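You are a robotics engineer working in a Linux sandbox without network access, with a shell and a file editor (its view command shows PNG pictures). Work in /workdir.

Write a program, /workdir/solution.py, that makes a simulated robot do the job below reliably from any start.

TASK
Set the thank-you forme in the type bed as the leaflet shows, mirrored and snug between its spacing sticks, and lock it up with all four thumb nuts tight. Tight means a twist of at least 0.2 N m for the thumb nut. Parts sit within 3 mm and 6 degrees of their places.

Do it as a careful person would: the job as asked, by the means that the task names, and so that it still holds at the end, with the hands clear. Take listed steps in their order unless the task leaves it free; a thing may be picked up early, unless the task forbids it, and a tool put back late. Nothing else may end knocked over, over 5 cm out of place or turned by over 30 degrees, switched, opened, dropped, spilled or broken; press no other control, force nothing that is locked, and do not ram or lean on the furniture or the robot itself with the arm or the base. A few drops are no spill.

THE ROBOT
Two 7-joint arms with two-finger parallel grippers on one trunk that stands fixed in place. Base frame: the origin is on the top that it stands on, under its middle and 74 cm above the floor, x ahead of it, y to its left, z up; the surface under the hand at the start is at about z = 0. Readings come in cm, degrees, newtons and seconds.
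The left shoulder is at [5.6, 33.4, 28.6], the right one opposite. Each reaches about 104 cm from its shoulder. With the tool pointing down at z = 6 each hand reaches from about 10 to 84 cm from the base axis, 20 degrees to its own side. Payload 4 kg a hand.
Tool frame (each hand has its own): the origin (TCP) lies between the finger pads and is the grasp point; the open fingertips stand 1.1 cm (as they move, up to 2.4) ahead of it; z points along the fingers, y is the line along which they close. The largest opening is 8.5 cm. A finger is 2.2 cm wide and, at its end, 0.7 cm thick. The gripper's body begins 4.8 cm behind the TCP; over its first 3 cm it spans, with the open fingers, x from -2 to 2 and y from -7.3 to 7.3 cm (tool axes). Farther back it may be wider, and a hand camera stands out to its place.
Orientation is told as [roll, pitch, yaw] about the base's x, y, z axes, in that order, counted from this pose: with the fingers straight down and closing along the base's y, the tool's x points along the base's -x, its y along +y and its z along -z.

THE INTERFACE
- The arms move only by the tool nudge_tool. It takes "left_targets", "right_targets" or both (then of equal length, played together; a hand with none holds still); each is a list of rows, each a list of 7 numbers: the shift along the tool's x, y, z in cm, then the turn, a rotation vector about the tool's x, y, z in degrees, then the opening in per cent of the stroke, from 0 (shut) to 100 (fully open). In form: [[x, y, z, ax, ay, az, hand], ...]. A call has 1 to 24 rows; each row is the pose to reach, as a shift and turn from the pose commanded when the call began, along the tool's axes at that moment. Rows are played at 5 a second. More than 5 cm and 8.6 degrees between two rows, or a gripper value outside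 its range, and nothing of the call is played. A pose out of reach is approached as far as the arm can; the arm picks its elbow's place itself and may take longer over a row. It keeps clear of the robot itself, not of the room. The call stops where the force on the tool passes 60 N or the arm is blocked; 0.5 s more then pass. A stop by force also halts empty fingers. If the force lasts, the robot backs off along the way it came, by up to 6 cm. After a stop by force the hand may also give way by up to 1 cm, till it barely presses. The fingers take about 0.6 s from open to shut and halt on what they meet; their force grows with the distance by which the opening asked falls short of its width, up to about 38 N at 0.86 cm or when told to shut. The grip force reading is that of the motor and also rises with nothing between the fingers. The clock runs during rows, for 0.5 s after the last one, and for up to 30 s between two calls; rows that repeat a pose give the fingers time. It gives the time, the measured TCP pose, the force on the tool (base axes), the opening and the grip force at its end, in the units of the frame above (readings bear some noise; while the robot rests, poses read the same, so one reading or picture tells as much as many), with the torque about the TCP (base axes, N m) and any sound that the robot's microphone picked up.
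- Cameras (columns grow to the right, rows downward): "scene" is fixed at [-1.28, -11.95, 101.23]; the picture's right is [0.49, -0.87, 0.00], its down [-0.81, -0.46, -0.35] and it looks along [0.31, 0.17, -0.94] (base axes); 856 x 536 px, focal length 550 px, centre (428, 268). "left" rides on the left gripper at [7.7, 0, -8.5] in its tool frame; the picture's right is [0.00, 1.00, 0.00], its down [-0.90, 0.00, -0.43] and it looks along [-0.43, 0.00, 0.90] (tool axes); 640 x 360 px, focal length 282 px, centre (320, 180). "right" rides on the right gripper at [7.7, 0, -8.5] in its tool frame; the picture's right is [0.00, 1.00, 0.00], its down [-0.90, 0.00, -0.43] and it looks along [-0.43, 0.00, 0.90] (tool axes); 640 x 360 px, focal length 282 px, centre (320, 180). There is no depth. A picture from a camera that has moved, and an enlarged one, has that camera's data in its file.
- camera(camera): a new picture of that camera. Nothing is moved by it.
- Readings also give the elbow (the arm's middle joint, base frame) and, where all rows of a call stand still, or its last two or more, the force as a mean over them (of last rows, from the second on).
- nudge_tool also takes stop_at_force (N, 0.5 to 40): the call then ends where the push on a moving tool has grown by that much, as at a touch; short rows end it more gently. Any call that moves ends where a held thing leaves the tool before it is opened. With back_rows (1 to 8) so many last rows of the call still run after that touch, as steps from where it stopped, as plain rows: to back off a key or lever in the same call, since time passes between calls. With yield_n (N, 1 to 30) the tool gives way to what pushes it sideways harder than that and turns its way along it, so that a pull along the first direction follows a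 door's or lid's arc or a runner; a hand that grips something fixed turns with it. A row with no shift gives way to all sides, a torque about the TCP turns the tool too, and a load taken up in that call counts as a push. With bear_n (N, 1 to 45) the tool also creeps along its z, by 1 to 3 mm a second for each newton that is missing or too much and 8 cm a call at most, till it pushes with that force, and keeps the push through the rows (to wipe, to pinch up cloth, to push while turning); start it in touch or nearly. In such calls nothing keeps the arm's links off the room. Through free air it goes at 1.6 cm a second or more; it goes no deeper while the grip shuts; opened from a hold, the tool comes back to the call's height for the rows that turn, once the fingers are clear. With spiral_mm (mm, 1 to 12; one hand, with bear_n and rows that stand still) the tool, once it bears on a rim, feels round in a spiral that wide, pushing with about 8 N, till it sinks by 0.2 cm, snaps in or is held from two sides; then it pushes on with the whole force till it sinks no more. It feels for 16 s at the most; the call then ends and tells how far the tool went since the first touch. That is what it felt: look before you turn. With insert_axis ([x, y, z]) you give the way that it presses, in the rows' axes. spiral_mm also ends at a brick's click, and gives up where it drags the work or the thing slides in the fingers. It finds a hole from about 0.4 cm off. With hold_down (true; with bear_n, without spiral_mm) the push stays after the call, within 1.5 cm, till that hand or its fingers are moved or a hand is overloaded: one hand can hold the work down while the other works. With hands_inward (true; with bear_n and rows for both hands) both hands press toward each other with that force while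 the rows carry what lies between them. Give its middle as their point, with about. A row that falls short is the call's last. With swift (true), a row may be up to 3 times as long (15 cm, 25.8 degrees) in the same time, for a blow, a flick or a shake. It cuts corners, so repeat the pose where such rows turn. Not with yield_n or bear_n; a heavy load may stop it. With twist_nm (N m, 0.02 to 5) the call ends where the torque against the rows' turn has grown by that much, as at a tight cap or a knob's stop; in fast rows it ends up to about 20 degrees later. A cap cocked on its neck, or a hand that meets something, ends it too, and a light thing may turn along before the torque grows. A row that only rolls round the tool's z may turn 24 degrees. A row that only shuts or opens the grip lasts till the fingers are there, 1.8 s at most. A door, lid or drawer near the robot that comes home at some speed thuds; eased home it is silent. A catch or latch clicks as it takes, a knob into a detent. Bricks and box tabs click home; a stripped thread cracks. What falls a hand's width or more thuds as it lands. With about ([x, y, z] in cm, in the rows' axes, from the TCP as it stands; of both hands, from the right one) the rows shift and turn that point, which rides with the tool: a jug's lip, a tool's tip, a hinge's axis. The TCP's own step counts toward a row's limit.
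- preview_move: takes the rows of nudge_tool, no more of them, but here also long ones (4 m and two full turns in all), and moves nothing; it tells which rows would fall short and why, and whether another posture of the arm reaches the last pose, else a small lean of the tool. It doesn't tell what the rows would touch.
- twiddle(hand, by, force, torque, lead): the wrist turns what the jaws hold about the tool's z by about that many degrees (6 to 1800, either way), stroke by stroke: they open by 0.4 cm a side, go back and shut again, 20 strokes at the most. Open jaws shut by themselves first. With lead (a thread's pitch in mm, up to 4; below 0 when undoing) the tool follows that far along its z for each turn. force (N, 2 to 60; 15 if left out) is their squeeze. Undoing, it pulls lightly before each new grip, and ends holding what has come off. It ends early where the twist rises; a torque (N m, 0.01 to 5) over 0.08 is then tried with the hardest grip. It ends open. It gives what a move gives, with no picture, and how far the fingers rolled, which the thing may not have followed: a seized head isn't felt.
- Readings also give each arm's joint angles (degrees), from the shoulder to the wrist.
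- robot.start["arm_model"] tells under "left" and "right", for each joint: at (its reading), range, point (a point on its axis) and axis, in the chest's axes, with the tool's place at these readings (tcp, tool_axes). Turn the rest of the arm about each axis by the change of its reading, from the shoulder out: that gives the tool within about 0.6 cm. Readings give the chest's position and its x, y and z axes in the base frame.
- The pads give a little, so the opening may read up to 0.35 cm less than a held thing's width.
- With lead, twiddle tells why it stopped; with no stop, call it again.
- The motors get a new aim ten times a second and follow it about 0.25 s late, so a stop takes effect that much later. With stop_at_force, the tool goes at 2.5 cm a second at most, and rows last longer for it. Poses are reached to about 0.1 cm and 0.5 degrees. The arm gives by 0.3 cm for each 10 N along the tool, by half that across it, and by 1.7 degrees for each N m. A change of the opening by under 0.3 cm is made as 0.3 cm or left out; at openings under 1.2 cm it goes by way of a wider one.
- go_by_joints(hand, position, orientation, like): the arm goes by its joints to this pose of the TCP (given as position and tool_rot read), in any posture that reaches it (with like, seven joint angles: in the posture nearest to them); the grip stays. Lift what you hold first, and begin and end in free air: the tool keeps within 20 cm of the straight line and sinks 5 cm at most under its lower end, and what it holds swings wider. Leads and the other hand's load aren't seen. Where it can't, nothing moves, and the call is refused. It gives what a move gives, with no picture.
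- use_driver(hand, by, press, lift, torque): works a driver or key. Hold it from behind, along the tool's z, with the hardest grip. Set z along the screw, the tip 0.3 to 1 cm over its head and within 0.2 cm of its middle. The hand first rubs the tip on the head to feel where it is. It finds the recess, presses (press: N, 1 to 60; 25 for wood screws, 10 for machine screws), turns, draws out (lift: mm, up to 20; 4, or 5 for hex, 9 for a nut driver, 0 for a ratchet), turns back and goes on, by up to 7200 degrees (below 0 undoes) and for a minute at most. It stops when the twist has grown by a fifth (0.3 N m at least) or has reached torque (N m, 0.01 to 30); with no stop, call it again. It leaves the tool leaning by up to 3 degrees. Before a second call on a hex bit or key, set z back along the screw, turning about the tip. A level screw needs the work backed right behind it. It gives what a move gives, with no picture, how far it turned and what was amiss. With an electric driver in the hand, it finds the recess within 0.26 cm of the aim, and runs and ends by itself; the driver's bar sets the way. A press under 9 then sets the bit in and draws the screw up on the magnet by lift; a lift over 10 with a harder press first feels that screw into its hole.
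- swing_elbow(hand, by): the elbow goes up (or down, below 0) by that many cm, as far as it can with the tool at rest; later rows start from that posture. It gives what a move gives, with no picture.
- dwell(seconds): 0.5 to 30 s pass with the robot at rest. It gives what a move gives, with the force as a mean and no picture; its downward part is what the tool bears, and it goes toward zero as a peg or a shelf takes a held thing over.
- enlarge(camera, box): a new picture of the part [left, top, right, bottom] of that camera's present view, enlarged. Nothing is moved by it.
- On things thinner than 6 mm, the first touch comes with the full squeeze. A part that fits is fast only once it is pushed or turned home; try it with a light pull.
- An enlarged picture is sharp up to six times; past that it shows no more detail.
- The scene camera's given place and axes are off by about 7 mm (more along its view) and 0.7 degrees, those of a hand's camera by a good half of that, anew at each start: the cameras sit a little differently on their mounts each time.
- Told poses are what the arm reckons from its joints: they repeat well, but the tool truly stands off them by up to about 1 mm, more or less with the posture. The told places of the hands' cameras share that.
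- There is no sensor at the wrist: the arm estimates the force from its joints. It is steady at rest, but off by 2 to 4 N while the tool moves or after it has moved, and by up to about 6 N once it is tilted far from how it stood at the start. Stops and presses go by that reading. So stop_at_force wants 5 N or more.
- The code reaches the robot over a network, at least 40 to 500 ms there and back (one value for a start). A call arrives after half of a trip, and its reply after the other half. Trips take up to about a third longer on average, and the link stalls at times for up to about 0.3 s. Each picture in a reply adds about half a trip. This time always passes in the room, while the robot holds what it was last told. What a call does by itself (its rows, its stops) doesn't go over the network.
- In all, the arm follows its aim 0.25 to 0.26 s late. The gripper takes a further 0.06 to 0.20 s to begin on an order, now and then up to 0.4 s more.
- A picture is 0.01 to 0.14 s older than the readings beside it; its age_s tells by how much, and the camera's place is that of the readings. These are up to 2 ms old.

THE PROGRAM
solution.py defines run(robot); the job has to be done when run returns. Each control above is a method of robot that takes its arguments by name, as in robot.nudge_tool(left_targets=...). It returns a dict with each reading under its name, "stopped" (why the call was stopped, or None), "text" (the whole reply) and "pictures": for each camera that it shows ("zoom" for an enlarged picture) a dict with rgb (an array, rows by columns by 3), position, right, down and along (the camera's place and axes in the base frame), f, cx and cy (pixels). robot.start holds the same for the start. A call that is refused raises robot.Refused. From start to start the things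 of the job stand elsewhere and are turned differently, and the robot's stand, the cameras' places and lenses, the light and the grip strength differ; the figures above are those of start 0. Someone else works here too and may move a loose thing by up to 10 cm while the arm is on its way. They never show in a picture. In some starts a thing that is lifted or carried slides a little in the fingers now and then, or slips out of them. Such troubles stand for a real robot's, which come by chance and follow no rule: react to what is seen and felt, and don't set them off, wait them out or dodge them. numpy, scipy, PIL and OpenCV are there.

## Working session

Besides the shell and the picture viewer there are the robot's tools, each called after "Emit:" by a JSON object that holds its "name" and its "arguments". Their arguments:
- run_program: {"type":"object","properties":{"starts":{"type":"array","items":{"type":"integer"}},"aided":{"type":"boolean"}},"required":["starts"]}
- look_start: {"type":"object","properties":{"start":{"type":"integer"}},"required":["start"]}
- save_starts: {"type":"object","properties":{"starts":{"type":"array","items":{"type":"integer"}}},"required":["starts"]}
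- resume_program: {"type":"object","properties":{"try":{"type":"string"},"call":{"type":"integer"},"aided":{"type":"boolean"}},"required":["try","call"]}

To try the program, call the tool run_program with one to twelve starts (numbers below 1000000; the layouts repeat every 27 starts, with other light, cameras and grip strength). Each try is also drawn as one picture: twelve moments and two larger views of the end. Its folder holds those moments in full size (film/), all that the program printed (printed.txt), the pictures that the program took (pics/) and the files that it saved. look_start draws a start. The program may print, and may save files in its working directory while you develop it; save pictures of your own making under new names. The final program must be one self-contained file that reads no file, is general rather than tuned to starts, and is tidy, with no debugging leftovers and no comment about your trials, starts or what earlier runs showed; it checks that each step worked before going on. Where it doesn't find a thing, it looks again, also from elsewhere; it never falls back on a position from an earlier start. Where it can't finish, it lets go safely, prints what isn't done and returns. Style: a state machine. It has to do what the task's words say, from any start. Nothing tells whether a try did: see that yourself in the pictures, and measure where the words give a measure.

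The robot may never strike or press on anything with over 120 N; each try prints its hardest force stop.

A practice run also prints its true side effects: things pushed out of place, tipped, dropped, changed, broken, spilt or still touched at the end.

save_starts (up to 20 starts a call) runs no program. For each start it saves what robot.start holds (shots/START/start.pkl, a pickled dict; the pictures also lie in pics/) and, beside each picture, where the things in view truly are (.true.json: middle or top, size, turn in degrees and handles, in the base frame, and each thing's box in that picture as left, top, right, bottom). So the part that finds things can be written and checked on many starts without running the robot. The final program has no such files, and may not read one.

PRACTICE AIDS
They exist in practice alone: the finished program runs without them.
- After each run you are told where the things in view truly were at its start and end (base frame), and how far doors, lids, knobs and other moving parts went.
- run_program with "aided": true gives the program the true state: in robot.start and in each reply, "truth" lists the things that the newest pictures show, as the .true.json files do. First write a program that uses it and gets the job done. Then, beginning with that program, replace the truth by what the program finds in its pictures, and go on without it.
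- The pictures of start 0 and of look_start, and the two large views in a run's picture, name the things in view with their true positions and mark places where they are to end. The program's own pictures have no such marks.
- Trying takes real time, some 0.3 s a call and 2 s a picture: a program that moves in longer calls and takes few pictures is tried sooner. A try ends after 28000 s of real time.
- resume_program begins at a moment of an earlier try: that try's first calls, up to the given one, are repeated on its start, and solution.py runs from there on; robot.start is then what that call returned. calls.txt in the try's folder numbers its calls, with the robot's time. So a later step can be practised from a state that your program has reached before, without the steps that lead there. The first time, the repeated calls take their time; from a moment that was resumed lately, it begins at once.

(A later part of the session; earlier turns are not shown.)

```bash
cd /workdir/dev && wc -l p1_model.py p2_vision.py p3_arm.py p4_job.py && cat p1_model.py
```

```text
  337 p1_model.py
  347 p2_vision.py
  292 p3_arm.py
  824 p4_job.py
 1800 total
"""Sets the thank-you forme in the type bed and locks it up.

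The hand cameras are calibrated on the bed. The parts are then found by colour and glyph and
put in one by one in the leaflet's order. Lengths are in cm, angles in degrees, and poses are
4 x 4 matrices. The bed's frame lies on the table under the inner corner of its two fences,
with x along the lines of type and y from the head of the forme to its foot.
"""
import re
from contextlib import suppress
from dataclasses import dataclass, field
from itertools import chain, islice, product

import cv2
import numpy as np
from numpy.linalg import inv, norm
from scipy.ndimage import gaussian_filter1d
from scipy.spatial.transform import Rotation


class Trouble(Exception):
    """A step did not go as planned."""


# ---------------------------------------------------------------- poses

def shift(x=0.0, y=0.0, z=0.0):
    pose = np.eye(4)
    pose[:3, 3] = x, y, z
    return pose


def turn(x=0.0, y=0.0, z=0.0):
    pose = np.eye(4)
    pose[:3, :3] = cv2.Rodrigues(np.radians([float(x), float(y), float(z)]))[0]
    return pose


def motion(six):
    return shift(*six[:3]) @ turn(*six[3:6])


def moved(pose, six):
    """The pose shifted, and turned about its own origin, along the base's axes."""
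    return shift(*pose[:3, 3]) @ motion(six) @ shift(*-pose[:3, 3]) @ pose


def raised(pose, height):
    return shift(z=height) @ pose


def between(a, b):
    """The shift and rotation vector from pose a to pose b, in a's axes."""
    step = inv(a) @ b
    return np.r_[step[:3, 3], Rotation.from_matrix(step[:3, :3]).as_rotvec(degrees=True)]


def apply(pose, points):
    return np.asarray(points, float) @ pose[:3, :3].T + pose[:3, 3]


def unit(vector):
    return vector / (norm(vector) + 1e-12)


def heading(vector):
    return np.degrees(np.arctan2(vector[1], vector[0]))


def wrap(angle):
    return (angle + 180) % 360 - 180


def apart(a, b):
    """The level distance between two poses."""
    return norm(a[:2, 3] - b[:2, 3])


def box_distance(points, pose, size):
    """Signed distances of points from a box."""
    out = np.abs(apply(inv(pose), points)) - np.asarray(size) / 2
    return norm(np.maximum(out, 0), axis=-1) + np.minimum(out.max(axis=-1), 0)


def levels(points, boxes):
    """The top of the highest upright box under each point, or else the table."""
    top = np.zeros(np.shape(points)[:-1])
    for pose, size in boxes:
        over = np.all(np.abs(apply(inv(pose), points)[..., :2]) < np.divide(size[:2], 2) - 0.15, axis=-1)
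        top = np.maximum(top, over * (pose[2, 3] + size[2] / 2))
    return top


# ---------------------------------------------------------------- the parts

PLATE_Z, FENCE_Z, STUD_Z, CASE_Z = 1.0, 2.19, 3.5, 0.5
BED_X, BED_Y, FENCE = 18.6, 16.085, 1.385
BED_MIDDLE = np.array([(BED_X - FENCE) / 2, (BED_Y - FENCE) / 2, PLATE_Z])
STUDS = [(16.81, 2.1), (16.81, 8.5), (9.71, 14.26), (3.31, 14.26)]
BAR_HOLES = [(-3.2, 1.2), (3.2, 1.2)]
SORT_DEPTH, SORT_HEIGHT, RELIEF = 3.4, 2.3, 0.3
LINES = [["T", "H", "A", "N", "K"], ["heart", "Y", "O", "U", "heart"]]

# Each sort's width, and its glyph's outline and counter as x,y pairs in tenths of a millimetre.
GLYPHS = {
    "T": (2.3, "-99,-149 99,-149 99,-60 56,-60 56,-91 38,-91 38,89 55,89 55,149 -55,149 -55,89 "
               "-38,89 -38,-91 -56,-91 -56,-60 -99,-60"),
    "H": (2.8, "-123,-149 -8,-149 -8,-89 -23,-89 -23,-27 23,-27 23,-89 8,-89 8,-149 123,-149 "
               "123,-89 108,-89 108,89 123,89 123,149 8,149 8,89 23,89 23,23 -23,23 -23,89 -8,89 "
               "-8,149 -123,149 -123,89 -108,89 -108,-89 -123,-89"),
    "A": (2.7, "-54,-149 55,-149 106,89 119,89 119,149 1,149 1,89 19,89 14,53 -31,53 -36,89 "
               "-17,89 -17,149 -119,149 -119,89 -106,89|-9,-66 -24,13 7,13"),
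    "N": (2.5, "-108,-149 -24,-149 43,12 43,-89 32,-89 32,-149 108,-149 108,-89 95,-89 95,149 "
               "31,149 -43,-30 -43,89 -32,89 -32,149 -108,149 -108,89 -96,89 -96,-89 -108,-89"),
    "K": (2.6, "-113,-149 -7,-149 -7,-89 -20,-89 -20,-32 25,-89 9,-89 9,-149 113,-149 113,-89 "
               "99,-89 51,-32 101,89 113,89 113,149 39,149 -7,28 -20,45 -20,89 -7,89 -7,149 "
               "-113,149 -113,89 -99,89 -99,-89 -113,-89"),
    "Y": (2.95, "-131,-149 2,-149 2,-89 -9,-89 14,-32 36,-89 26,-89 26,-149 131,-149 131,-89 "
                "117,-89 49,46 49,89 66,89 66,149 -65,149 -65,89 -48,89 -48,46 -118,-89 -131,-89"),
    "O": (2.4, "0,-150 32,-145 60,-131 82,-104 96,-68 103,-24 103,24 96,68 82,104 60,131 32,145 "
               "0,150 -32,145 -60,131 -82,104 -96,68 -103,24 -103,-24 -96,-68 -82,-104 -60,-131 "
               "-32,-145|0,-85 -14,-79 -20,-62 -20,62 -14,79 0,85 14,79 20,62 20,-62 14,-79"),
    "U": (3.25, "-146,-149 -3,-149 -3,-89 -18,-89 -18,68 -10,82 6,86 22,82 30,68 30,-89 14,-89 "
                "14,-149 146,-149 146,-89 127,-89 126,56 114,97 94,123 57,142 0,149 -50,143 "
                "-90,125 -113,97 -126,56 -127,-89 -146,-89"),
    "E": (2.2, "-93,-149 92,-149 92,-37 33,-37 33,-92 -3,-92 -3,-24 22,-24 22,17 -3,17 -3,87 "
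               "33,87 33,28 92,28 92,149 -93,149 -93,89 -80,89 -80,-89 -93,-89"),
    "R": (3.05, "-136,-149 47,-149 78,-141 104,-121 119,-89 120,-48 109,-15 80,10 106,21 118,49 "
                "119,89 135,89 135,149 26,149 23,38 11,24 -19,20 -19,89 3,89 3,149 -136,149 "
                "-136,89 -119,89 -119,-89 -136,-89|-20,-91 -20,-24 8,-24 22,-36 22,-80 10,-91"),
    "heart": (2.15, "0,-66 19,-87 42,-95 65,-89 83,-73 92,-44 89,-22 78,-1 17,64 0,96 -17,64 "
                    "-78,-1 -89,-22 -92,-44 -83,-73 -65,-89 -42,-95 -19,-87"),
}

# Weights on log R, G, B whose sum falls on leaving a surface of that colour.
RED, BLUE, BRASS = (1, -1, 0), (-1, 0, 1), (0, 1, -1)
WOOD, DARK, STEEL = (-0.3, 1.6, -1), (0, -1, 0), (-1, 0, 1)


def rectangle(x, y):
    return np.array([(-x, -y), (x, -y), (x, y), (-x, y)]) / 2


def circle(radius, centre=(0, 0), corners=20):
    angles = np.arange(corners) * 2 * np.pi / corners
    return np.c_[np.cos(angles), np.sin(angles)] * radius / np.cos(np.pi / corners) + centre


def edge(a, b, face, other_face, outward, contrast, pitch):
    """Sample rows of an edge that shows when just one of its two faces is toward the camera."""
    a, b = np.array(a, float), np.array(b, float)
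    count = max(1, round(norm(b - a) / pitch))
    return [(a + (b - a) * (k + 0.5) / count, (b - a) / norm(b - a), face, other_face, outward,
             contrast) for k in range(count)]


def walls(outline):
    """The ends and the outward normal of each side of an anticlockwise outline."""
    return [(a, b, np.array([b[1] - a[1], a[0] - b[0], 0]) / norm(b - a))
            for a, b in zip(outline, np.roll(outline, -1, axis=0))]


def prism(outline, low, high, contrast, pitch, uprights=True):
    """The edges that can make up the silhouette of an extruded outline."""
    up = np.array([0, 0, 1.0])
    rows, sides = [], walls(outline)
    for k, (a, b, wall) in enumerate(sides):
        rows += edge((*a, high), (*b, high), up, wall, wall + up, contrast, pitch)
        rows += edge((*a, low), (*b, low), -up, wall, wall - up, contrast, pitch)
        if uprights:
            before = sides[k - 1][2]
            rows += edge((*a, low), (*a, high), before, wall, before + wall, contrast, pitch)
    return rows


def hole(centre, radius, z):
    return [row for a, b, wall in walls(circle(radius, centre))
            for row in edge((*a, z), (*b, z), (0, 0, z), (0, 0, 0), wall, (-1, 0, 0), 1)]


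def solid(outline, low, high):
    return np.array([(*corner, z) for corner in outline for z in (low, high)])


@dataclass(eq=False)
class Shape:
    """A kind of part, with the edges to fit in pictures and the convex pieces of its own colour."""
    name: str
    kind: str
    size: np.ndarray
    edges: np.ndarray
    solids: tuple = ()
    glyph: tuple = ()

    def __post_init__(self):
        self.size, self.edges = np.array(self.size, float), np.array(self.edges, float)
        self.corners = np.array(list(product((-0.5, 0.5), repeat=3))) * self.size
        self.solids = self.solids or (self.corners,)
        lattice = np.array(list(product(*(np.linspace(-side / 2, side / 2, 2 + int(side)) for side in self.size))))
        self.body = np.vstack(self.solids) if self.kind == "nut" else lattice
        self.boxes = [self.size - (0, 0, 2 * RELIEF), self.size - (0.3, 0.4, 0)] if self.glyph else [self.size]


def sort_shape(name):
    width, text = GLYPHS[name]
    glyph = tuple(np.array([pair.split(",") for pair in ring.split()], float) / 100
                  for ring in text.split("|"))
    top = SORT_HEIGHT / 2
    block = rectangle(width, SORT_DEPTH), -top, top - RELIEF
    rows = prism(*block, WOOD, 0.25)
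    for ring in glyph:
        rows += prism(ring, top - RELIEF, top, RED if name == "heart" else DARK, 0.15, False)
    return Shape(name, "sort", (width, SORT_DEPTH, SORT_HEIGHT), rows, (solid(*block),), glyph)


def bed_shape():
    size = np.array([BED_X + FENCE, BED_Y + FENCE, 2 * PLATE_Z])
    rows = []
    for a, b, wall in walls(rectangle(*size[:2]) + BED_MIDDLE[:2]):
        z = FENCE_Z if wall.sum() < 0 else PLATE_Z
        rows += edge((*a, z), (*b, z), (0, 0, 1), (0, 0, 0), wall, STEEL, 0.4)
    return Shape("bed", "bed", size, rows)


BED = bed_shape()
SORTS = {name: sort_shape(name) for name in GLYPHS}
STICK = Shape("spacing stick", "stick", (13, 1.2, 1.4),
              prism(rectangle(13, 1.2), -0.7, 0.7, BLUE, 0.15))
BAR = Shape("lock bar", "bar", (10.4, 5, 1.3),
            prism(rectangle(10.4, 5), -0.65, 0.65, RED, 0.3)
            + [row for centre in BAR_HOLES for row in hole(centre, 0.33, 0.65)])
NUT = Shape("thumb nut", "nut", (2.5, 2.5, 1.6),
            prism(circle(1.265, corners=48), -0.26, 0.78, BRASS, 0.3) + hole((0, 0), 0.283, 0.8),
            (solid(circle(1.25), -0.26, 0.8), solid(circle(0.69), -0.8, -0.26)))
CASE = Shape("type case", "case", (26.4, 23.4, 2 * CASE_Z), prism(rectangle(26.4, 23.4), 0, 1.3, RED, 0.6))

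# The leaflet leans back on its stand. The middles of its pictures are given from the middle of its foot.
LEAFLET_SIZE, LEAFLET_LEAN = (42, 29.7), 30
LEAFLET_PICTURES = [*product((-15, -5, 5, 15), [0], (13, 21.8)), (-10, 0, 4.8), (10, 0, 4.8)]

# The bed's fences, studs and plate and the case's floor and rim, as boxes: pose, size.
BED_BOXES = [(shift(BED_MIDDLE[0], -FENCE / 2), (BED.size[0], FENCE, 2 * FENCE_Z)),
             (shift(-FENCE / 2, BED_MIDDLE[1]), (FENCE, BED.size[1], 2 * FENCE_Z)),
             *((shift(*stud), (0.6, 0.6, 2 * STUD_Z)) for stud in STUDS),
             (shift(*BED_MIDDLE[:2]), BED.size)]
CASE_BOXES = [(shift(), CASE.size), *((shift(x), (0.6, 23.4, 2.8)) for x in (-12.9, 12.9)),
              *((shift(0, y), (26.4, 0.6, 2.8)) for y in (-11.4, 11.4))]


@dataclass(eq=False)
class Thing:
    shape: Shape
    pose: np.ndarray
    quality: float = 0.0

    @property
    def foot(self):
        """The level of its lowest point."""
        return apply(self.pose, self.shape.body)[:, 2].min()

    @property
    def upright(self):
        return self.pose[2, 2] > 0.999

    def surroundings(self):
        return apply(self.pose, self.shape.corners * (1 + 1.6 / self.shape.size))


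@dataclass(eq=False)
class Slot:
    """A part's place in the bed's frame."""
    label: str
    shape: Shape
    pose: np.ndarray
    filled: bool = False
    tight: bool = False
    doubted: bool = False
    tries: int = 0
    failed_grips: list = field(default_factory=list)

    @property
    def done(self):
        return self.filled and (self.tight or self.shape is not NUT)


def leaflet_slots():
    """The places of all parts, in the order of the leaflet's steps."""
    slots, y = [], 0.0
    for number, line in enumerate(LINES + [[]], 1):
        slots.append(Slot(f"spacing stick {number}", STICK,
                          shift(*(STICK.size / 2 + (0, y, PLATE_Z)))))
        x, y = 0.0, y + STICK.size[1]
        for name in line:
            shape = SORTS[name]
            slots.append(Slot(f"{name} in line {number}", shape,
                              shift(*(shape.size / 2 + (x, y, PLATE_Z)))))
            x += shape.size[0]
        y += SORT_DEPTH
    for label, studs, yaw in (("side", STUDS[:2], -90), ("foot", STUDS[2:], 0)):
        over_studs = shift(*np.mean(studs, axis=0), PLATE_Z + BAR.size[2] / 2)
        slots.append(Slot(f"{label} lock bar", BAR,
                          over_studs @ turn(z=yaw) @ shift(y=-BAR_HOLES[0][1])))
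    for number, stud in enumerate(STUDS, 1):
        slots.append(Slot(f"thumb nut {number}", NUT,
                          shift(*stud, PLATE_Z + BAR.size[2] + NUT.size[2] / 2)))
    return slots


# ---------------------------------------------------------------- the hand

DOWN = turn(y=180)
CAMERA = shift(7.7, 0, -8.5) @ turn(y=-25.5) @ turn(z=90)
PICTURE, FOCAL = np.array([640, 360]), 282
STROKE = 8.5


def fingertip(gap):
    """How far the fingertips stand ahead of the TCP at this opening."""
    return np.sqrt(5.75 ** 2 - (gap / 2 - 0.55) ** 2) - 3.32


def finger_hulls(gap):
    """Corner points of the convex pieces of both fingers, in the tool's frame."""
    y, z = gap / 2, fingertip(gap)
    pieces = [[(1.1, y, z), (1.1, y + 0.75, z), (1.1, y, z - 3.8), (1.1, y + 0.75, z - 3.8)],
              [(0.8, y + 0.7, z - 1.6), (1.4, y, z - 3.8), (1.4, y + 2.6, z - 3.8)],
              [(2, y, z - 3.8), (2, y + 2.8, z - 3.8), (2, 0, -6), (2, 7.3, -6)]]
    return [np.array([(front * x, side * y, z) for x, y, z in piece for front in (-1, 1)])
            for piece in pieces for side in (-1, 1)]



def finger_points(gap):
    """Points on the outsides of both fingers, which thicken toward the hand, in the tool's frame."""
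    return [(x, side * (gap / 2 + out), fingertip(gap) - up)
            for x in np.linspace(-1.2, 1.2, 6) for side in (-1, 1)
            for out, up in [(0, 0)] + [(0.72 + 0.45 * up, up) for up in np.arange(0, 3.1, 0.25)]]
```

```bash
cd /workdir/dev && cat p2_vision.py
```

```text
# ---------------------------------------------------------------- seeing

GOOD_FIT = 0.6


class View:
    """A picture with its camera's pose. The fingers of a hand, open by gap, are left out of it."""

    def __init__(self, picture, gap=None, mount_error=np.eye(4), table_colour=None):
        told = shift(*picture["position"])
        told[:3, :3] = np.transpose([picture["right"], picture["down"], picture["along"]])
        self.pose = told @ mount_error
        self.f = picture["f"]
        self.centre = np.array([picture["cx"], picture["cy"]]) - 0.5
        self.rgb = np.asarray(picture["rgb"], np.float32)
        self.log_colour = np.log(cv2.GaussianBlur(self.rgb, (0, 0), 0.8) + 4)
        self.table_colour = table_colour
        self.clear = np.pad(np.ones(np.subtract(self.rgb.shape[:2], 4), np.uint8), 2)
        for hull in () if gap is None else finger_hulls(gap - 0.1):
            corners = self.pixels(apply(inv(CAMERA @ mount_error), hull))
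            cv2.fillConvexPoly(self.clear, cv2.convexHull(corners.astype(np.int32)), 0)

    def pixels(self, local):
        return self.centre + self.f * local[..., :2] / np.maximum(local[..., 2:], 0.1)

    def project(self, points):
        return self.pixels(apply(inv(self.pose), points))

    def ground(self, pixels, z):
        """Where the rays through these pixels meet the level z."""
        flat = (np.asarray(pixels, float) - self.centre) / self.f
        rays = np.concatenate([flat, np.ones_like(flat[..., :1])], -1) @ self.pose[:3, :3].T
        return self.pose[:3, 3] + rays * (z - self.pose[2, 3]) / np.minimum(rays[..., 2:], -0.05)

    def shows(self, points):
        return sample(self.clear, self.project(points)[None])[0] > 0

    def mask(self, kind):
        """The pixels that have the colour of this kind of thing, judged against the table's."""
        colour = self.log_colour - self.table_colour
        red, yellow = colour[..., 0] - colour[..., 1], colour[..., 1] - colour[..., 2]
        light = colour[..., 1] - np.percentile(colour[..., 1], 75)
        masks = {"bar": red > 0.55,
                 "stick": (red < -0.33) & (yellow < -0.28),
                 "nut": (yellow > 0.55) & (red > 0.1) & (red < 0.55),
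                 "sort": (yellow > 0.1) & (yellow < 0.5) & (red > 0) & (red < 0.09 + yellow / 2),
                 "pale": (yellow > -0.06) & (red > -0.06) & (red < 0.2),
                 "bed": (red + yellow < -0.1) & (red > -0.33) & (light < -0.25),
                 "case": (red > 0.14) & (red < 0.55) & (yellow < 0.3),
                 "table": (np.abs(red) < 0.1) & (np.abs(yellow) < 0.14) & (light > -0.6)}
        return masks[kind].astype(np.uint8) & self.clear

    def paint(self, mask, things):
        """Draws the things into a mask, the farthest first. Glyphs come out as 0."""
        def outline(points):
            return np.int32(16 * np.clip(self.pixels(apply(local, points)), -2000, 2000))

        for thing in sorted(things, key=lambda thing: -norm(thing.pose[:3, 3] - self.pose[:3, 3])):
            local = inv(self.pose) @ thing.pose
            for piece in thing.shape.solids:
                cv2.fillConvexPoly(mask, cv2.convexHull(outline(piece)), 1, shift=4)
            if thing.shape.glyph and local[:3, 2] @ local[:3, 3] < -SORT_HEIGHT / 2:
                cv2.fillPoly(mask, [outline(ring @ np.eye(2, 3) + (0, 0, SORT_HEIGHT / 2))
                                    for ring in thing.shape.glyph], 0, shift=4)
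        return mask

    def covered(self, things):
        """The pixels on these things and close by them."""
        return cv2.dilate(self.paint(np.zeros_like(self.clear), things), np.ones((7, 7), np.uint8))

    def hide(self, things):
        """Leaves these things' pixels out of all fits."""
        self.clear = self.clear & (1 - self.covered(things))

    def blobs(self, kind, z, known=()):
        """The rectangle round each patch of a kind's colour at level z: pose, length, width."""
        mask = self.mask(kind) & (1 - self.covered(known))
        mask = cv2.morphologyEx(mask, cv2.MORPH_OPEN, np.ones((3, 3), np.uint8))
        for contour in cv2.findContours(mask, cv2.RETR_EXTERNAL, cv2.CHAIN_APPROX_NONE)[0]:
            outline = self.ground(contour[:, 0], z)[:, :2].astype(np.float32)
            centre, (length, width), yaw = cv2.minAreaRect(outline)
            if width > length:
                length, width, yaw = width, length, yaw + 90
            if cv2.contourArea(outline) > max(1.5, 0.45 * length * width):
                yield shift(*centre, z) @ turn(z=yaw), length, width


def sample(image, pixels):
    pixels = np.clip(pixels, -9, 9999).astype(np.float32)
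    return cv2.remap(image, pixels[..., 0], pixels[..., 1], cv2.INTER_LINEAR)


def find_edges(shape, view, local, reach):
    """Looks across each visible edge of a shape, posed in the camera's frame, for its image.

    Returns the edge points, the pixels found, the normals there, whether an edge was
    found at all, and the picture's scale in pixels to the cm."""
    points, along, face, other_face, outward, contrast = shape.edges.transpose(1, 0, 2)
    sight = inv(local)[:3, 3] - points
    pixels = view.pixels(apply(local, points))
    shown = ((sight * face).sum(1) > 0) != ((sight * other_face).sum(1) > 0)
    shown &= sample(view.clear, pixels[None])[0] > 0
    if shown.sum() < 12:
        return None
    points, pixels = points[shown], pixels[shown]
    tangent = view.pixels(apply(local, points + 0.01 * along[shown])) - pixels
    tangent /= norm(tangent, axis=1, keepdims=True) + 1e-12
    normal = tangent[:, ::-1] * (1, -1)
    outside = view.pixels(apply(local, points + 0.01 * outward[shown])) - pixels
    normal *= np.sign((normal * outside).sum(1))[:, None]

    scale = view.f / np.median(apply(local, points)[:, 2])
    radius = np.clip(reach * scale, 2.5, 60)
    steps = np.arange(-radius - 3, radius + 3.1, 0.5)
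    across = pixels[:, None] + normal[:, None] * steps[:, None]
    profile = np.mean([sample(view.rgb, across + k * tangent[:, None]) for k in (-1, 0, 1)], axis=0)
    slope = gaussian_filter1d(profile, 1.6, axis=1, order=1)
    fall = -(gaussian_filter1d(np.log(profile + 8), 2, axis=1, order=1)
             * contrast[shown, None]).sum(2) * sample(view.clear, across)
    gate = np.clip(2 * fall / (np.abs(fall).max(1, keepdims=True) + 1e-6), 0, 1)
    score = norm(slope, axis=2) * gate
    best = np.argmax((score * np.exp(-0.5 * (steps / radius) ** 2))[:, 5:-5], axis=1) + 5
    rows = np.arange(len(best))
    before, peak, after = (score[rows, best + k] for k in (-1, 0, 1))
    fine = np.clip((after - before) / np.maximum(2 * (2 * peak - before - after), 1e-6), -1, 1)
    found = pixels + normal * (steps[best] + 0.5 * fine)[:, None]
    return points, found, normal, (fall[rows, best] > 0.012) & (peak > 0.8), scale


def fit_edges(shape, views, local_pose, spread, reach):
    """Finds the x for which the shape at local_pose(x, view) best meets the pictures' edges.

    spread is how far each part of x is expected to be from zero. Also returns the share of
    the edges that are met."""
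    spread = np.asarray(spread, float)
    x = np.zeros(len(spread))
    for radius in np.geomspace(reach, 0.06, 6):
        marks = [(view, find_edges(shape, view, local_pose(x, view), radius)) for view in views]
        marks = [(view, *mark) for view, mark in marks if mark]
        if not marks:
            return x, 0.0

        def misses(guess):
            return np.concatenate([
                ((view.pixels(apply(local_pose(guess, view), points)) - found) * normal).sum(1)
                for view, points, found, normal, _, _ in marks])

        real = np.concatenate([mark[4] for mark in marks])
        scale = np.mean([mark[5] for mark in marks])
        for _ in range(4):
            miss = misses(x)
            slopes = np.transpose([(misses(x + step) - miss) * 1e3 for step in np.diag(spread) / 1e3])
            weight = real / (1 + (miss / max(0.6, radius * scale / 3)) ** 2) * 60 * len(marks) / len(miss)
            weighted = slopes.T * weight
            x = x - spread * np.linalg.solve(weighted @ slopes + np.eye(len(x)),
                                             weighted @ miss + x / spread)
    return x, float(np.mean(real / (1 + (misses(x) / max(1.2, 0.045 * scale)) ** 4)))


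LYING = (1, 1, 0.02, 0.05, 0.05, 10)


def fit(shape, pose, views, spread=LYING, reach=0.5):
    """The thing of this shape that the views show near the given pose."""
    x, quality = fit_edges(shape, views, lambda x, view: inv(view.pose) @ moved(pose, x), spread, reach)
    return Thing(shape, moved(pose, x), quality)


def best_fit(shape, poses, views, spread=LYING, reach=0.5):
    return max((fit(shape, pose, views, spread, reach) for pose in poses),
               key=lambda thing: thing.quality)


def find_bed(view):
    """The bed's pose, or None. Its studs, which stand out on the plate, tell which way it lies."""
    def stud_contrast(pose):
        patches = [apply(pose, np.add(list(product(np.linspace(-0.6, 0.6, 9), repeat=2)), stud)
                         @ np.eye(2, 3) + (0, 0, STUD_Z - 0.8)) for stud in STUDS]
        return np.median([sample(spots, view.project(patch)[None]).max() for patch in patches])

    spots = cv2.morphologyEx(view.log_colour[..., 2], cv2.MORPH_TOPHAT, np.ones((11, 11)))
    for pose, length, width in view.blobs("bed", PLATE_Z):
        if 17 < length < 25 and 14 < width < 23:
            beds = [fit(BED, pose @ turn(z=yaw) @ shift(*-BED_MIDDLE), [view],
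                        (2, 2, 0.5, 0.4, 0.4, 10), 1.5) for yaw in range(0, 360, 90)]
            poses = [bed.pose for bed in beds if bed.quality > GOOD_FIT]
            best = max(poses, key=stud_contrast, default=None)
            if best is not None and stud_contrast(best) > 0.2:
                return shift(*best[:2, 3]) @ turn(z=heading(best[:, 0]))
    return None


def find_leaflet(view, bed):
    """The leaflet's pose in the bed's frame, from the borders of its pictures, and the share of them seen."""
    seen = fit(BED, bed, [view], (2, 2, 0.02, 0.05, 0.05, 1), 2.5)
    bed = seen.pose if seen.quality > GOOD_FIT else bed
    ring = circle(1, corners=12) @ [(3.5, 0, 0), (0, 0, 2.9)]
    points = np.array([[np.add(middle, ring * scale * (1.15 if middle[2] < 10 else 1))
                        for middle in LEAFLET_PICTURES] for scale in (0.8, 1.25)]).reshape(2, -1, 3)
    green = cv2.GaussianBlur(view.log_colour[..., 1], (0, 0), 1.5)

    def borders(pose):
        inside, outside = sample(green, view.project(apply(bed @ pose, points)))
        return np.mean(np.tanh(5 * (outside - inside)) * (inside * outside > 0))

    leans = [turn(z=yaw) @ turn(x=LEAFLET_LEAN) for yaw in range(-12, 13, 2)]
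    best = max((shift(x, y) @ lean for x, y, lean in product(np.arange(-10, 32, 0.7), np.arange(-24, 0, 0.6), leans)),
               key=borders)
    return best, borders(best)


def find_plain_parts(view, floor):
    """The sticks, bars and nuts that lie flat. floor(pose) is the level that they lie on."""
    things = []
    for shape in (STICK, BAR, NUT):
        for pose, length, width in view.blobs(shape.kind, shape.size[2] / 2):
            if -1 < length - shape.size[0] < 2.2 and -0.6 < width - shape.size[1] < 2:
                pose[:3, 3] = view.ground(view.project(pose[:3, 3]), floor(pose) + pose[2, 3])
                ways = [pose, pose @ turn(z=180)] if shape is BAR else [pose]
                things.append(best_fit(shape, ways, [view]))
    return [thing for thing in things if thing.quality > GOOD_FIT]


def face_picture(shape, scale):
    """A sort's face, wood bright and glyph dark, at so many pixels to the cm."""
    size = np.floor(shape.size[:2] * scale).astype(int)
    face = np.ones(size[::-1] * 8, np.float32)
    cv2.fillPoly(face, [np.round((ring * scale + size / 2) * 8 - 0.5).astype(np.int32)
                        for ring in shape.glyph], 0)
    return cv2.GaussianBlur(cv2.resize(face, tuple(size), interpolation=cv2.INTER_AREA), (0, 0), 0.6)


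def match_glyphs(view, centre, radius, floor, scale=9):
    """Compares the view within a radius with the face of each sort, turned every way.

    For each place that looks like a sort, yields the rival matches there, the best first."""
    level = floor(shift(*centre[:2])) + SORT_HEIGHT - RELIEF / 2
    ticks = np.arange(-radius - 2, radius + 2, 1 / scale)
    grid = np.stack([*np.meshgrid(ticks, ticks), np.zeros((len(ticks),) * 2)], -1)
    green = cv2.GaussianBlur(view.rgb[..., 1], (0, 0), 0.4 * view.f / view.pose[2, 3] / scale)
    faces = {shape: face_picture(shape, scale) for shape in SORTS.values()}
    wood = view.mask("pale").astype(np.float32)
    matches = []
    for yaw in range(0, 180, 5):
        plane = shift(*centre[:2], level) @ turn(z=yaw)
        pixels = view.pixels(apply(inv(view.pose) @ plane, grid))
        plan = sample(green, pixels)
        patch = np.ones((2 * scale,) * 2, np.uint8)
        likely = ((cv2.blur(sample(wood, pixels), (3 * scale,) * 2) > 0.06)
                  & (cv2.erode(plan, patch) < 0.7 * cv2.dilate(plan, patch))
                  & (cv2.erode(sample(view.clear, pixels), patch) > 0))
        for (shape, face), half_turns in product(faces.items(), (0, 1)) if likely.any() else ():
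            score = cv2.matchTemplate(plan, np.rot90(face, 2 * half_turns).copy(), cv2.TM_CCOEFF_NORMED)
            for row, column in np.argwhere((score > 0.55) & (score == cv2.dilate(score, None))):
                if likely[row + face.shape[0] // 2, column + face.shape[1] // 2]:
                    y, x = ticks[[row, column]] + (np.array(face.shape) - 1) / 2 / scale
                    matches.append(Thing(shape, plane @ shift(x, y) @ turn(z=180 * half_turns),
                                         score[row, column]))
    matches.sort(key=lambda match: -match.quality)
    while matches:
        first, rivals = matches[0], {}
        for match in matches:
            if apart(match.pose, first.pose) < 1 and match.quality > first.quality - 0.12:
                rivals.setdefault((match.shape, match.pose[:3, 0] @ first.pose[:3, 0] > 0), match)
        matches = [match for match in matches if apart(match.pose, first.pose) > 2]
        yield list(rivals.values())[:4]


def find_sorts(view, centre, radius, floor):
    """The sorts that stand face up within a radius, told apart by their glyphs."""
    things = []
    for rivals in match_glyphs(view, centre, radius, floor):
        fits = []
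        for match in rivals:
            pose = match.pose.copy()
            base = floor(pose)
            pose[:3, 3] = view.ground(view.project(pose[:3, 3]), base + SORT_HEIGHT - RELIEF / 2)
            pose[2, 3] = base + SORT_HEIGHT / 2
            thing = fit(match.shape, pose, [view], reach=0.15)
            fits.append((thing.quality + match.quality, thing))
        things.append(max(fits, key=lambda pair: pair[0])[1])
    return [thing for thing in things if thing.quality > GOOD_FIT
            and view.shows(apply(thing.pose, thing.shape.corners[1::2])).all()]



CUBE_TURNS = [turn(*vector) for vector in Rotation.create_group("O").as_rotvec(degrees=True)]


class Silhouettes:
    """Fits a part that may lie any way up to the patches of its colour in some views."""

    def __init__(self, shape, views, known, supports):
        self.shape, self.views, self.supports = shape, views, supports
        self.random = np.random.default_rng(0)
        self.known = [view.paint(np.zeros_like(view.clear), known) for view in views]
        self.sure = [view.mask(shape.kind) for view in views]
        glare = [view.mask("table") * (shape.kind == "sort") for view in views]
        self.against = [view.clear & (1 - (sure | pale)) for view, sure, pale in zip(views, self.sure, glare)]

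    def votes(self, pose):
        """How many more pixels are explained with the part at this pose, and how many change."""
        gained = changed = 0
        for view, known, sure, against in zip(self.views, self.known, self.sure, self.against):
            painted = view.paint(known.copy(), [Thing(self.shape, pose)])
            change = (painted ^ known) & (sure | against)
            count = cv2.countNonZero(change)
            gained += count - 2 * cv2.countNonZero(change & (painted ^ sure))
            changed += count
        return gained, changed

    def gap(self, pose):
        """How far the part floats over what it could rest on."""
        points = apply(pose, self.shape.body)
        return np.min(points[:, 2] - levels(points, self.supports))

    def score(self, pose):
        gained, gap = self.votes(pose)[0], self.gap(pose)
        return gained - abs(gained) * (0.3 * max(-gap, 0) + 0.1 * np.clip(gap, 0, 0.6))

    def climb(self, pose, spread, steps):
        best = self.score(pose)
        for scale in np.geomspace(1, 0.05, steps):
            trial = moved(pose, self.random.normal(size=6) * spread * scale * (self.random.random(6) < 0.5))
            if self.random.random() < 0.3 and spread[2]:
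                trial = raised(trial, -self.gap(trial))
            score = self.score(trial)
            if score > best:
                best, pose = score, trial
        return pose

    def thing(self, pose):
        gained, changed = self.votes(pose)
        return Thing(self.shape, pose, gained / max(changed, 500))

    def near(self, pose):
        """The part close to a known pose."""
        return self.thing(self.climb(pose, (0.4, 0.4, 0, 0, 0, 8), 200))

    def anywhere(self, pose):
        """The part within a few cm of a pose, turned any way."""
        for reach in (1.5, 0.5):
            poses = [self.climb(pose @ way, [reach] * 3 + [25 * reach] * 3, 200) for way in CUBE_TURNS]
            pose = max((self.climb(pose, [0.3] * 3 + [10] * 3, 300)
                        for pose in sorted(poses, key=self.score)[-4:]), key=self.score)
        return self.thing(pose)
```

```bash
cd /workdir/dev && cat p3_arm.py
```

```text
# ---------------------------------------------------------------- moving

SHOULDER_Z = 28.6
SHOULDERS = {"left": np.array([6, 33, SHOULDER_Z]), "right": np.array([6, -33, SHOULDER_Z])}
UPPER_ARM, FOREARM, HAND = 42.1, 31.4, 31.0
WRIST_REACH = (25.8, 71.8)
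ROLL_LIMIT = 164
REST_HEIGHT = 13
TOUCH = 10            # newtons; well above the error of the force reading

# Balls that cover the hand, in the tool's frame: x, y, z, radius.
HAND_BALLS = np.array([(0, 0, 0, 1.5), (0, 3.2, -2.5, 2.2), (0, -3.2, -2.5, 2.2),
                       (0, 4.8, -6.3, 2.5), (0, -4.8, -6.3, 2.5), (0, 0, -9, 4), (0, 0, -15, 4.7),
                       (0, 0, -22, 4.7), (0, 0, -30, 6), (8, 0, -9.5, 3.2),
                       (5.5, 2.5, -17, 3), (5.5, -2.5, -17, 3)])
# The robot's mast, its foot, its bracket and the arms' columns: pose, size, rounding.
ROBOT_BOXES = [(shift(), (0, 0, 200), 3), (shift(), (0, 0, 8), 5.3), (shift(-1.5, 0, 9), (18, 5.5, 3), 0),
               *((shift(*shoulder[:2]), (0, 0, 60), 5.5) for shoulder in SHOULDERS.values())]
WALL_Y = -36          # in the bed's frame


def links(stance):
    """The upper arm, forearm and hand as vectors in the arm's upright plane, with the elbow up.

    A stance is a pose as the arm sees it: the wrist's bearing and level distance from the shoulder,
    the TCP's height, the outward and sideways parts of the tool's axis, and the last joint's roll."""
    _, radius, z, outward, sideways, _ = stance
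    hand = HAND * np.array([outward, sideways, -np.sqrt(max(0, 1 - outward ** 2 - sideways ** 2))])
    wrist = np.array([radius, 0, z - hand[2] - SHOULDER_Z])
    bend = (UPPER_ARM ** 2 + wrist @ wrist - FOREARM ** 2) / (2 * UPPER_ARM * norm(wrist))
    rise = np.arccos(min(bend, 1)) + np.arctan2(wrist[2], radius)
    upper = UPPER_ARM * np.array([np.cos(rise), 0, np.sin(rise)])
    return upper, wrist - upper, hand


def wrist_bend(stance):
    """The sine of the angle by which the hand hangs below the forearm's line."""
    _, fore, hand = links(stance)
    return (hand[0] * fore[2] - hand[2] * fore[0]) / (HAND * FOREARM)


def rows_needed(a, b, step):
    way = between(a, b)
    return max(norm(way[:3]) / step, norm(way[3:]) / 7.3)


class Rig:
    """The robot with its newest readings."""

    def __init__(self, robot):
        self.robot = robot
        self.readings = robot.start
        self.obstacles = list(ROBOT_BOXES)
        self.arms = [Arm(self, "left"), Arm(self, "right")]

    def learn_room(self, bed, leaflet, share_seen):
        """Adds the leaflet's stand, wider if little of it was seen, and the wall behind it to the obstacles."""
        width, height = np.add(LEAFLET_SIZE, (2 if share_seen > 0.6 else 40, 1))
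        self.obstacles = ROBOT_BOXES + [(bed @ leaflet @ shift(0, -20, height / 2), (width, 40, height), 0.5),
                                        (bed @ shift(0, WALL_Y - 50), (400, 100, 400), 0)]
        for arm in self.arms:
            arm.reserve_rest()

    def call(self, control, **arguments):
        try:
            reply = getattr(self.robot, control)(**arguments)
        except self.robot.Refused as refusal:
            raise Trouble(f"{control} was refused: {refusal}") from refusal
        if "left_position" in reply:
            self.readings = reply
        return reply


class Arm:
    def __init__(self, rig, name):
        self.rig, self.name = rig, name
        self.shoulder = SHOULDERS[name]
        self.side = np.sign(self.shoulder[1])
        self.opening = STROKE
        self.parked = False
        self.rest = []
        self.load = np.empty((0, 3))
        self.mount_error = np.eye(4)
        self.table_colour = None

    def reading(self, name):
        return np.array(self.rig.readings[f"{self.name}_{name}"], float)

    @property
    def other(self):
        return next(arm for arm in self.rig.arms if arm is not self)

    @property
    def gap(self):
        return float(self.reading("finger_gap"))

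    @property
    def pose(self):
        roll, pitch, yaw = self.reading("tool_rot")
        return shift(*self.reading("position")) @ turn(z=yaw) @ turn(y=pitch) @ turn(x=roll) @ DOWN

    def tool(self, stance):
        """The tool's pose in a stance."""
        upper, fore, hand = links(stance)
        hinge = np.cross(unit(hand), unit(fore)) - (0, 0.3, 0)
        front = unit(np.cross(hinge, hand))
        pose = shift(*(upper + fore + hand))
        pose[:3, :3] = np.transpose([front, np.cross(unit(hand), front), unit(hand)])
        return shift(*self.shoulder) @ turn(z=stance[0]) @ pose @ turn(z=-stance[5])

    def stance(self, tool):
        wrist = tool[:3, 3] - HAND * tool[:3, 2] - self.shoulder
        axis = apply(turn(z=-heading(wrist)), tool[:3, 2])
        stance = np.array([heading(wrist), norm(wrist[:2]), tool[2, 3], *axis[:2], 0])
        stance[5] = -heading(tool[:3, 0] @ self.tool(stance)[:3, :3])
        return stance

    @property
    def roll(self):
        return -self.side * self.reading("joint angles")[6]

    def clearance(self, tool):
        """The least distance of the hand, its load and the arm from the robot, the leaflet and the wall."""
        centres = apply(tool, np.vstack([HAND_BALLS[:, :3], self.load]))
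        radii = np.r_[HAND_BALLS[:, 3], [0.5] * len(self.load)]
        gaps = [box_distance(centres, pose, size) - rounding - radii
                for pose, size, rounding in self.rig.obstacles + self.other.rest]
        arm = np.linspace(self.shoulder, tool[:3, 3] - HAND * tool[:3, 2], 12)
        from_mast = norm(arm[:, :2], axis=1) - 7.5 - 2 * np.sin(np.linspace(0, np.pi, 12))
        return min(np.min(gaps), from_mast.min())

    def reaches(self, tool, margin=0.5):
        """Whether the arm can take this pose, well off its limits and its singular postures."""
        wrist = tool[:3, 3] - HAND * tool[:3, 2] - self.shoulder
        if tool[2, 2] > -0.35 or not WRIST_REACH[0] < norm(wrist) < WRIST_REACH[1]:
            return False
        stance = self.stance(tool)
        upper, fore, hand = map(unit, links(stance))
        return (-97 < self.side * stance[0] < 115 and abs(stance[5]) < ROLL_LIMIT
                and upper[0] > 0.12 and hand @ fore > -0.3
                and wrist_bend(stance) > 0.5 + 0.4 * hand[2] and self.clearance(tool) > margin)

    def strain(self, tool):
        """A cost for a pose that grows toward the arm's limits and toward obstacles."""
        stance = self.stance(tool)
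        return (abs(stance[5]) ** 3 / 4e5 + 30 * max(0, 0.4 - wrist_bend(stance))
                + 3 * max(0, 11 - links(stance)[0][0]) + 6 * max(0, 3.5 - self.clearance(tool)))

    @property
    def holding(self):
        return self.opening == 0 and self.gap > 0.7

    def rows(self, poses):
        here = self.pose
        return {f"{self.name}_targets": [[*between(here, pose).tolist(), 100 * self.opening / STROKE]
                                         for pose in poses]}

    def play(self, poses, **options):
        """Runs through the poses and comes to rest. Returns why it stopped early, or None."""
        for first in range(0, len(poses), 22):
            part = poses[first:first + 22]
            reply = self.rig.call("nudge_tool", **self.rows(part + part[-1:] * 2), **options)
            if reply["stopped"]:
                return reply["stopped"]
        return None

    def line(self, *goals, step=2.0, **options):
        """Goes straight to each goal in turn. Returns why it stopped early, or None."""
        poses = [self.pose]
        for goal in goals:
            start, count = poses[-1], int(rows_needed(poses[-1], goal, step)) + 1
            poses += [start @ motion(between(start, goal) * (k + 1) / count) for k in range(count)]
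        return self.play(poses[1:], **options)

    def feel(self, *goals, step=0.4):
        """Goes straight toward each goal in turn, and tells whether a touch ended the move."""
        return bool(self.line(*goals, step=step, stop_at_force=TOUCH))

    def feel_round(self):
        """Bears down lightly and feels round in a spiral until the held part sinks."""
        self.rig.call("nudge_tool", **self.rows([self.pose] * 3), bear_n=6, spiral_mm=4)

    def set_fingers(self, opening):
        opening = float(np.clip(opening, 0, STROKE))
        if opening != self.opening:
            self.opening, self.load = opening, np.empty((0, 3))
            self.play([self.pose])

    def sweep(self, start, goal, step):
        """The poses from one stance to another, a row apart."""
        probes = [self.tool(stance) for stance in np.linspace(start, goal, 13)]
        count = 12 * max(rows_needed(a, b, step) for a, b in zip(probes, probes[1:]))
        return (self.tool(stance) for stance in np.linspace(start, goal, int(count) + 2)[1:])

    def route(self, goal):
        """Stances that lead clear of everything to a pose: straight, or else by short detours."""
        def needed(pose):
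            return min(1.5, *(clearance - 0.4 + 0.1 * norm(pose[:3, 3] - end[:3, 3]) for end, clearance in ends))

        def clear(a, b):
            return all(self.clearance(pose) > needed(pose) for pose in self.sweep(a, b, 2))

        def detour(via):
            return sum(norm((via - end) * (0.7, 1, 1, 30, 30, 0.15)) for end in (start, finish))

        ends = [(end, self.clearance(end)) for end in (self.pose, goal)]
        start, finish = self.stance(self.pose), self.stance(goal)
        start[5] = self.roll + wrap(start[5] - self.roll)
        if clear(start, finish):
            return [start, finish]
        heights = np.unique(np.ceil([start[2], finish[2], start[2] + 8, REST_HEIGHT]) // 2 * 2 + 1)
        grid = np.array(list(product(range(-100, 101, 10), (29, 37, 45, 55), heights, [0], [0],
                                     range(-160, 161, 40))))
        vias = (via for via in [start + (0, 0, 6, 0, 0, 0)] + sorted(grid, key=detour)
                if links(via)[0][0] > 8 and self.reaches(self.tool(via), needed(self.tool(via)) + 1))
        outward, inward = [[start]], [[finish]]
        for via in islice(vias, 300):
            there = next((way + [via] for way in outward[:2] + outward[:1:-1][:3] if clear(way[-1], via)), None)
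            onward = next(([via] + way for way in inward[:2] + inward[:1:-1][:3] if clear(way[0], via)), None)
            if there and onward:
                return there + onward[1:]
            outward += [there] if there else []
            inward += [onward] if onward else []
        raise Trouble("there is no clear way for the arm")

    def travel(self, goal, step=4.5):
        """Goes through free air to the goal, with the other arm out of the way."""
        if not self.other.parked:
            self.other.park()
        self.parked = False
        self.fly(goal, step)
        error = between(self.pose, goal)
        if norm(error[:3]) > 0.6 or norm(error[3:]) > 3:
            self.fly(goal, step)
            if apart(self.pose, goal) > 0.6 or norm(between(self.pose, goal)[3:]) > 3:
                raise Trouble("the arm fell short")

    def fly(self, goal, step=4.5):
        way = self.route(goal)
        poses = [pose for a, b in zip(way, way[1:]) for pose in self.sweep(a, b, step)]
        for part in np.array_split(poses, 1 + len(poses) // 14):
            stopped = self.play(list(part))
            if stopped:
                raise Trouble(stopped)
            self.raise_elbow()

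    def raise_elbow(self):
        """Brings the elbow back over the line from shoulder to wrist if it has drifted off."""
        elbow = self.reading("elbow")
        inward = -self.side * apply(turn(z=-self.stance(self.pose)[0]), elbow - self.shoulder)[1]
        if not -10 < inward < np.clip(norm(elbow[:2]) - 10, 2, 10):
            self.rig.call("swing_elbow", hand=self.name, by=30)

    def rest_pose(self):
        """The pose in which the arm is folded up and swung as far to its own side as there is room."""
        rolls, found = sorted((-110, 0, 110), key=lambda roll: abs(roll - self.roll)), []
        for bearing in range(-50, 71, 10):
            poses = [self.tool((self.side * bearing, 29, REST_HEIGHT, 0, 0, roll)) for roll in rolls]
            free = [pose for pose in poses if self.reaches(pose, 1.5)]
            if found and not free:
                break
            found = free
        return found[0] if found else self.pose

    def reserve_rest(self):
        """Marks the room that the arm takes when it is parked, for the other arm to keep out of."""
        bearing = self.stance(self.rest_pose())[0]
        self.rest = [(shift(*self.shoulder) @ turn(z=bearing) @ shift(16), (32, 0, 100), 7)]

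    def park(self):
        self.fly(self.rest_pose())
        self.parked = True

    def look(self, points=None):
        """Takes a picture, enlarged to the given points if there are any."""
        if points is None:
            picture = self.rig.call("camera", camera=self.name)["pictures"][self.name]
        else:
            local = apply(inv(self.pose @ CAMERA @ self.mount_error), points)
            pixels = np.clip(PICTURE / 2 + FOCAL * local[:, :2] / np.maximum(local[:, 2:], 1), 0, PICTURE)
            half = PICTURE / 2 * np.clip(((np.ptp(pixels, axis=0) + 24) / PICTURE).max(), 0.2, 1)
            centre = np.clip((pixels.min(0) + pixels.max(0)) / 2, half, PICTURE - half)
            box = np.round(np.r_[centre - half, centre + half]).astype(int).tolist()
            picture = self.rig.call("enlarge", camera=self.name, box=box)["pictures"]["zoom"]
        view = View(picture, self.gap, self.mount_error, self.table_colour)
        if view.table_colour is None:
            colours = view.log_colour[view.clear > 0]
            view.table_colour = np.median(colours[colours[:, 1] > np.median(colours[:, 1])]
                                          @ (np.eye(3) - [[0], [1], [0]]), axis=0)
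        return view
```

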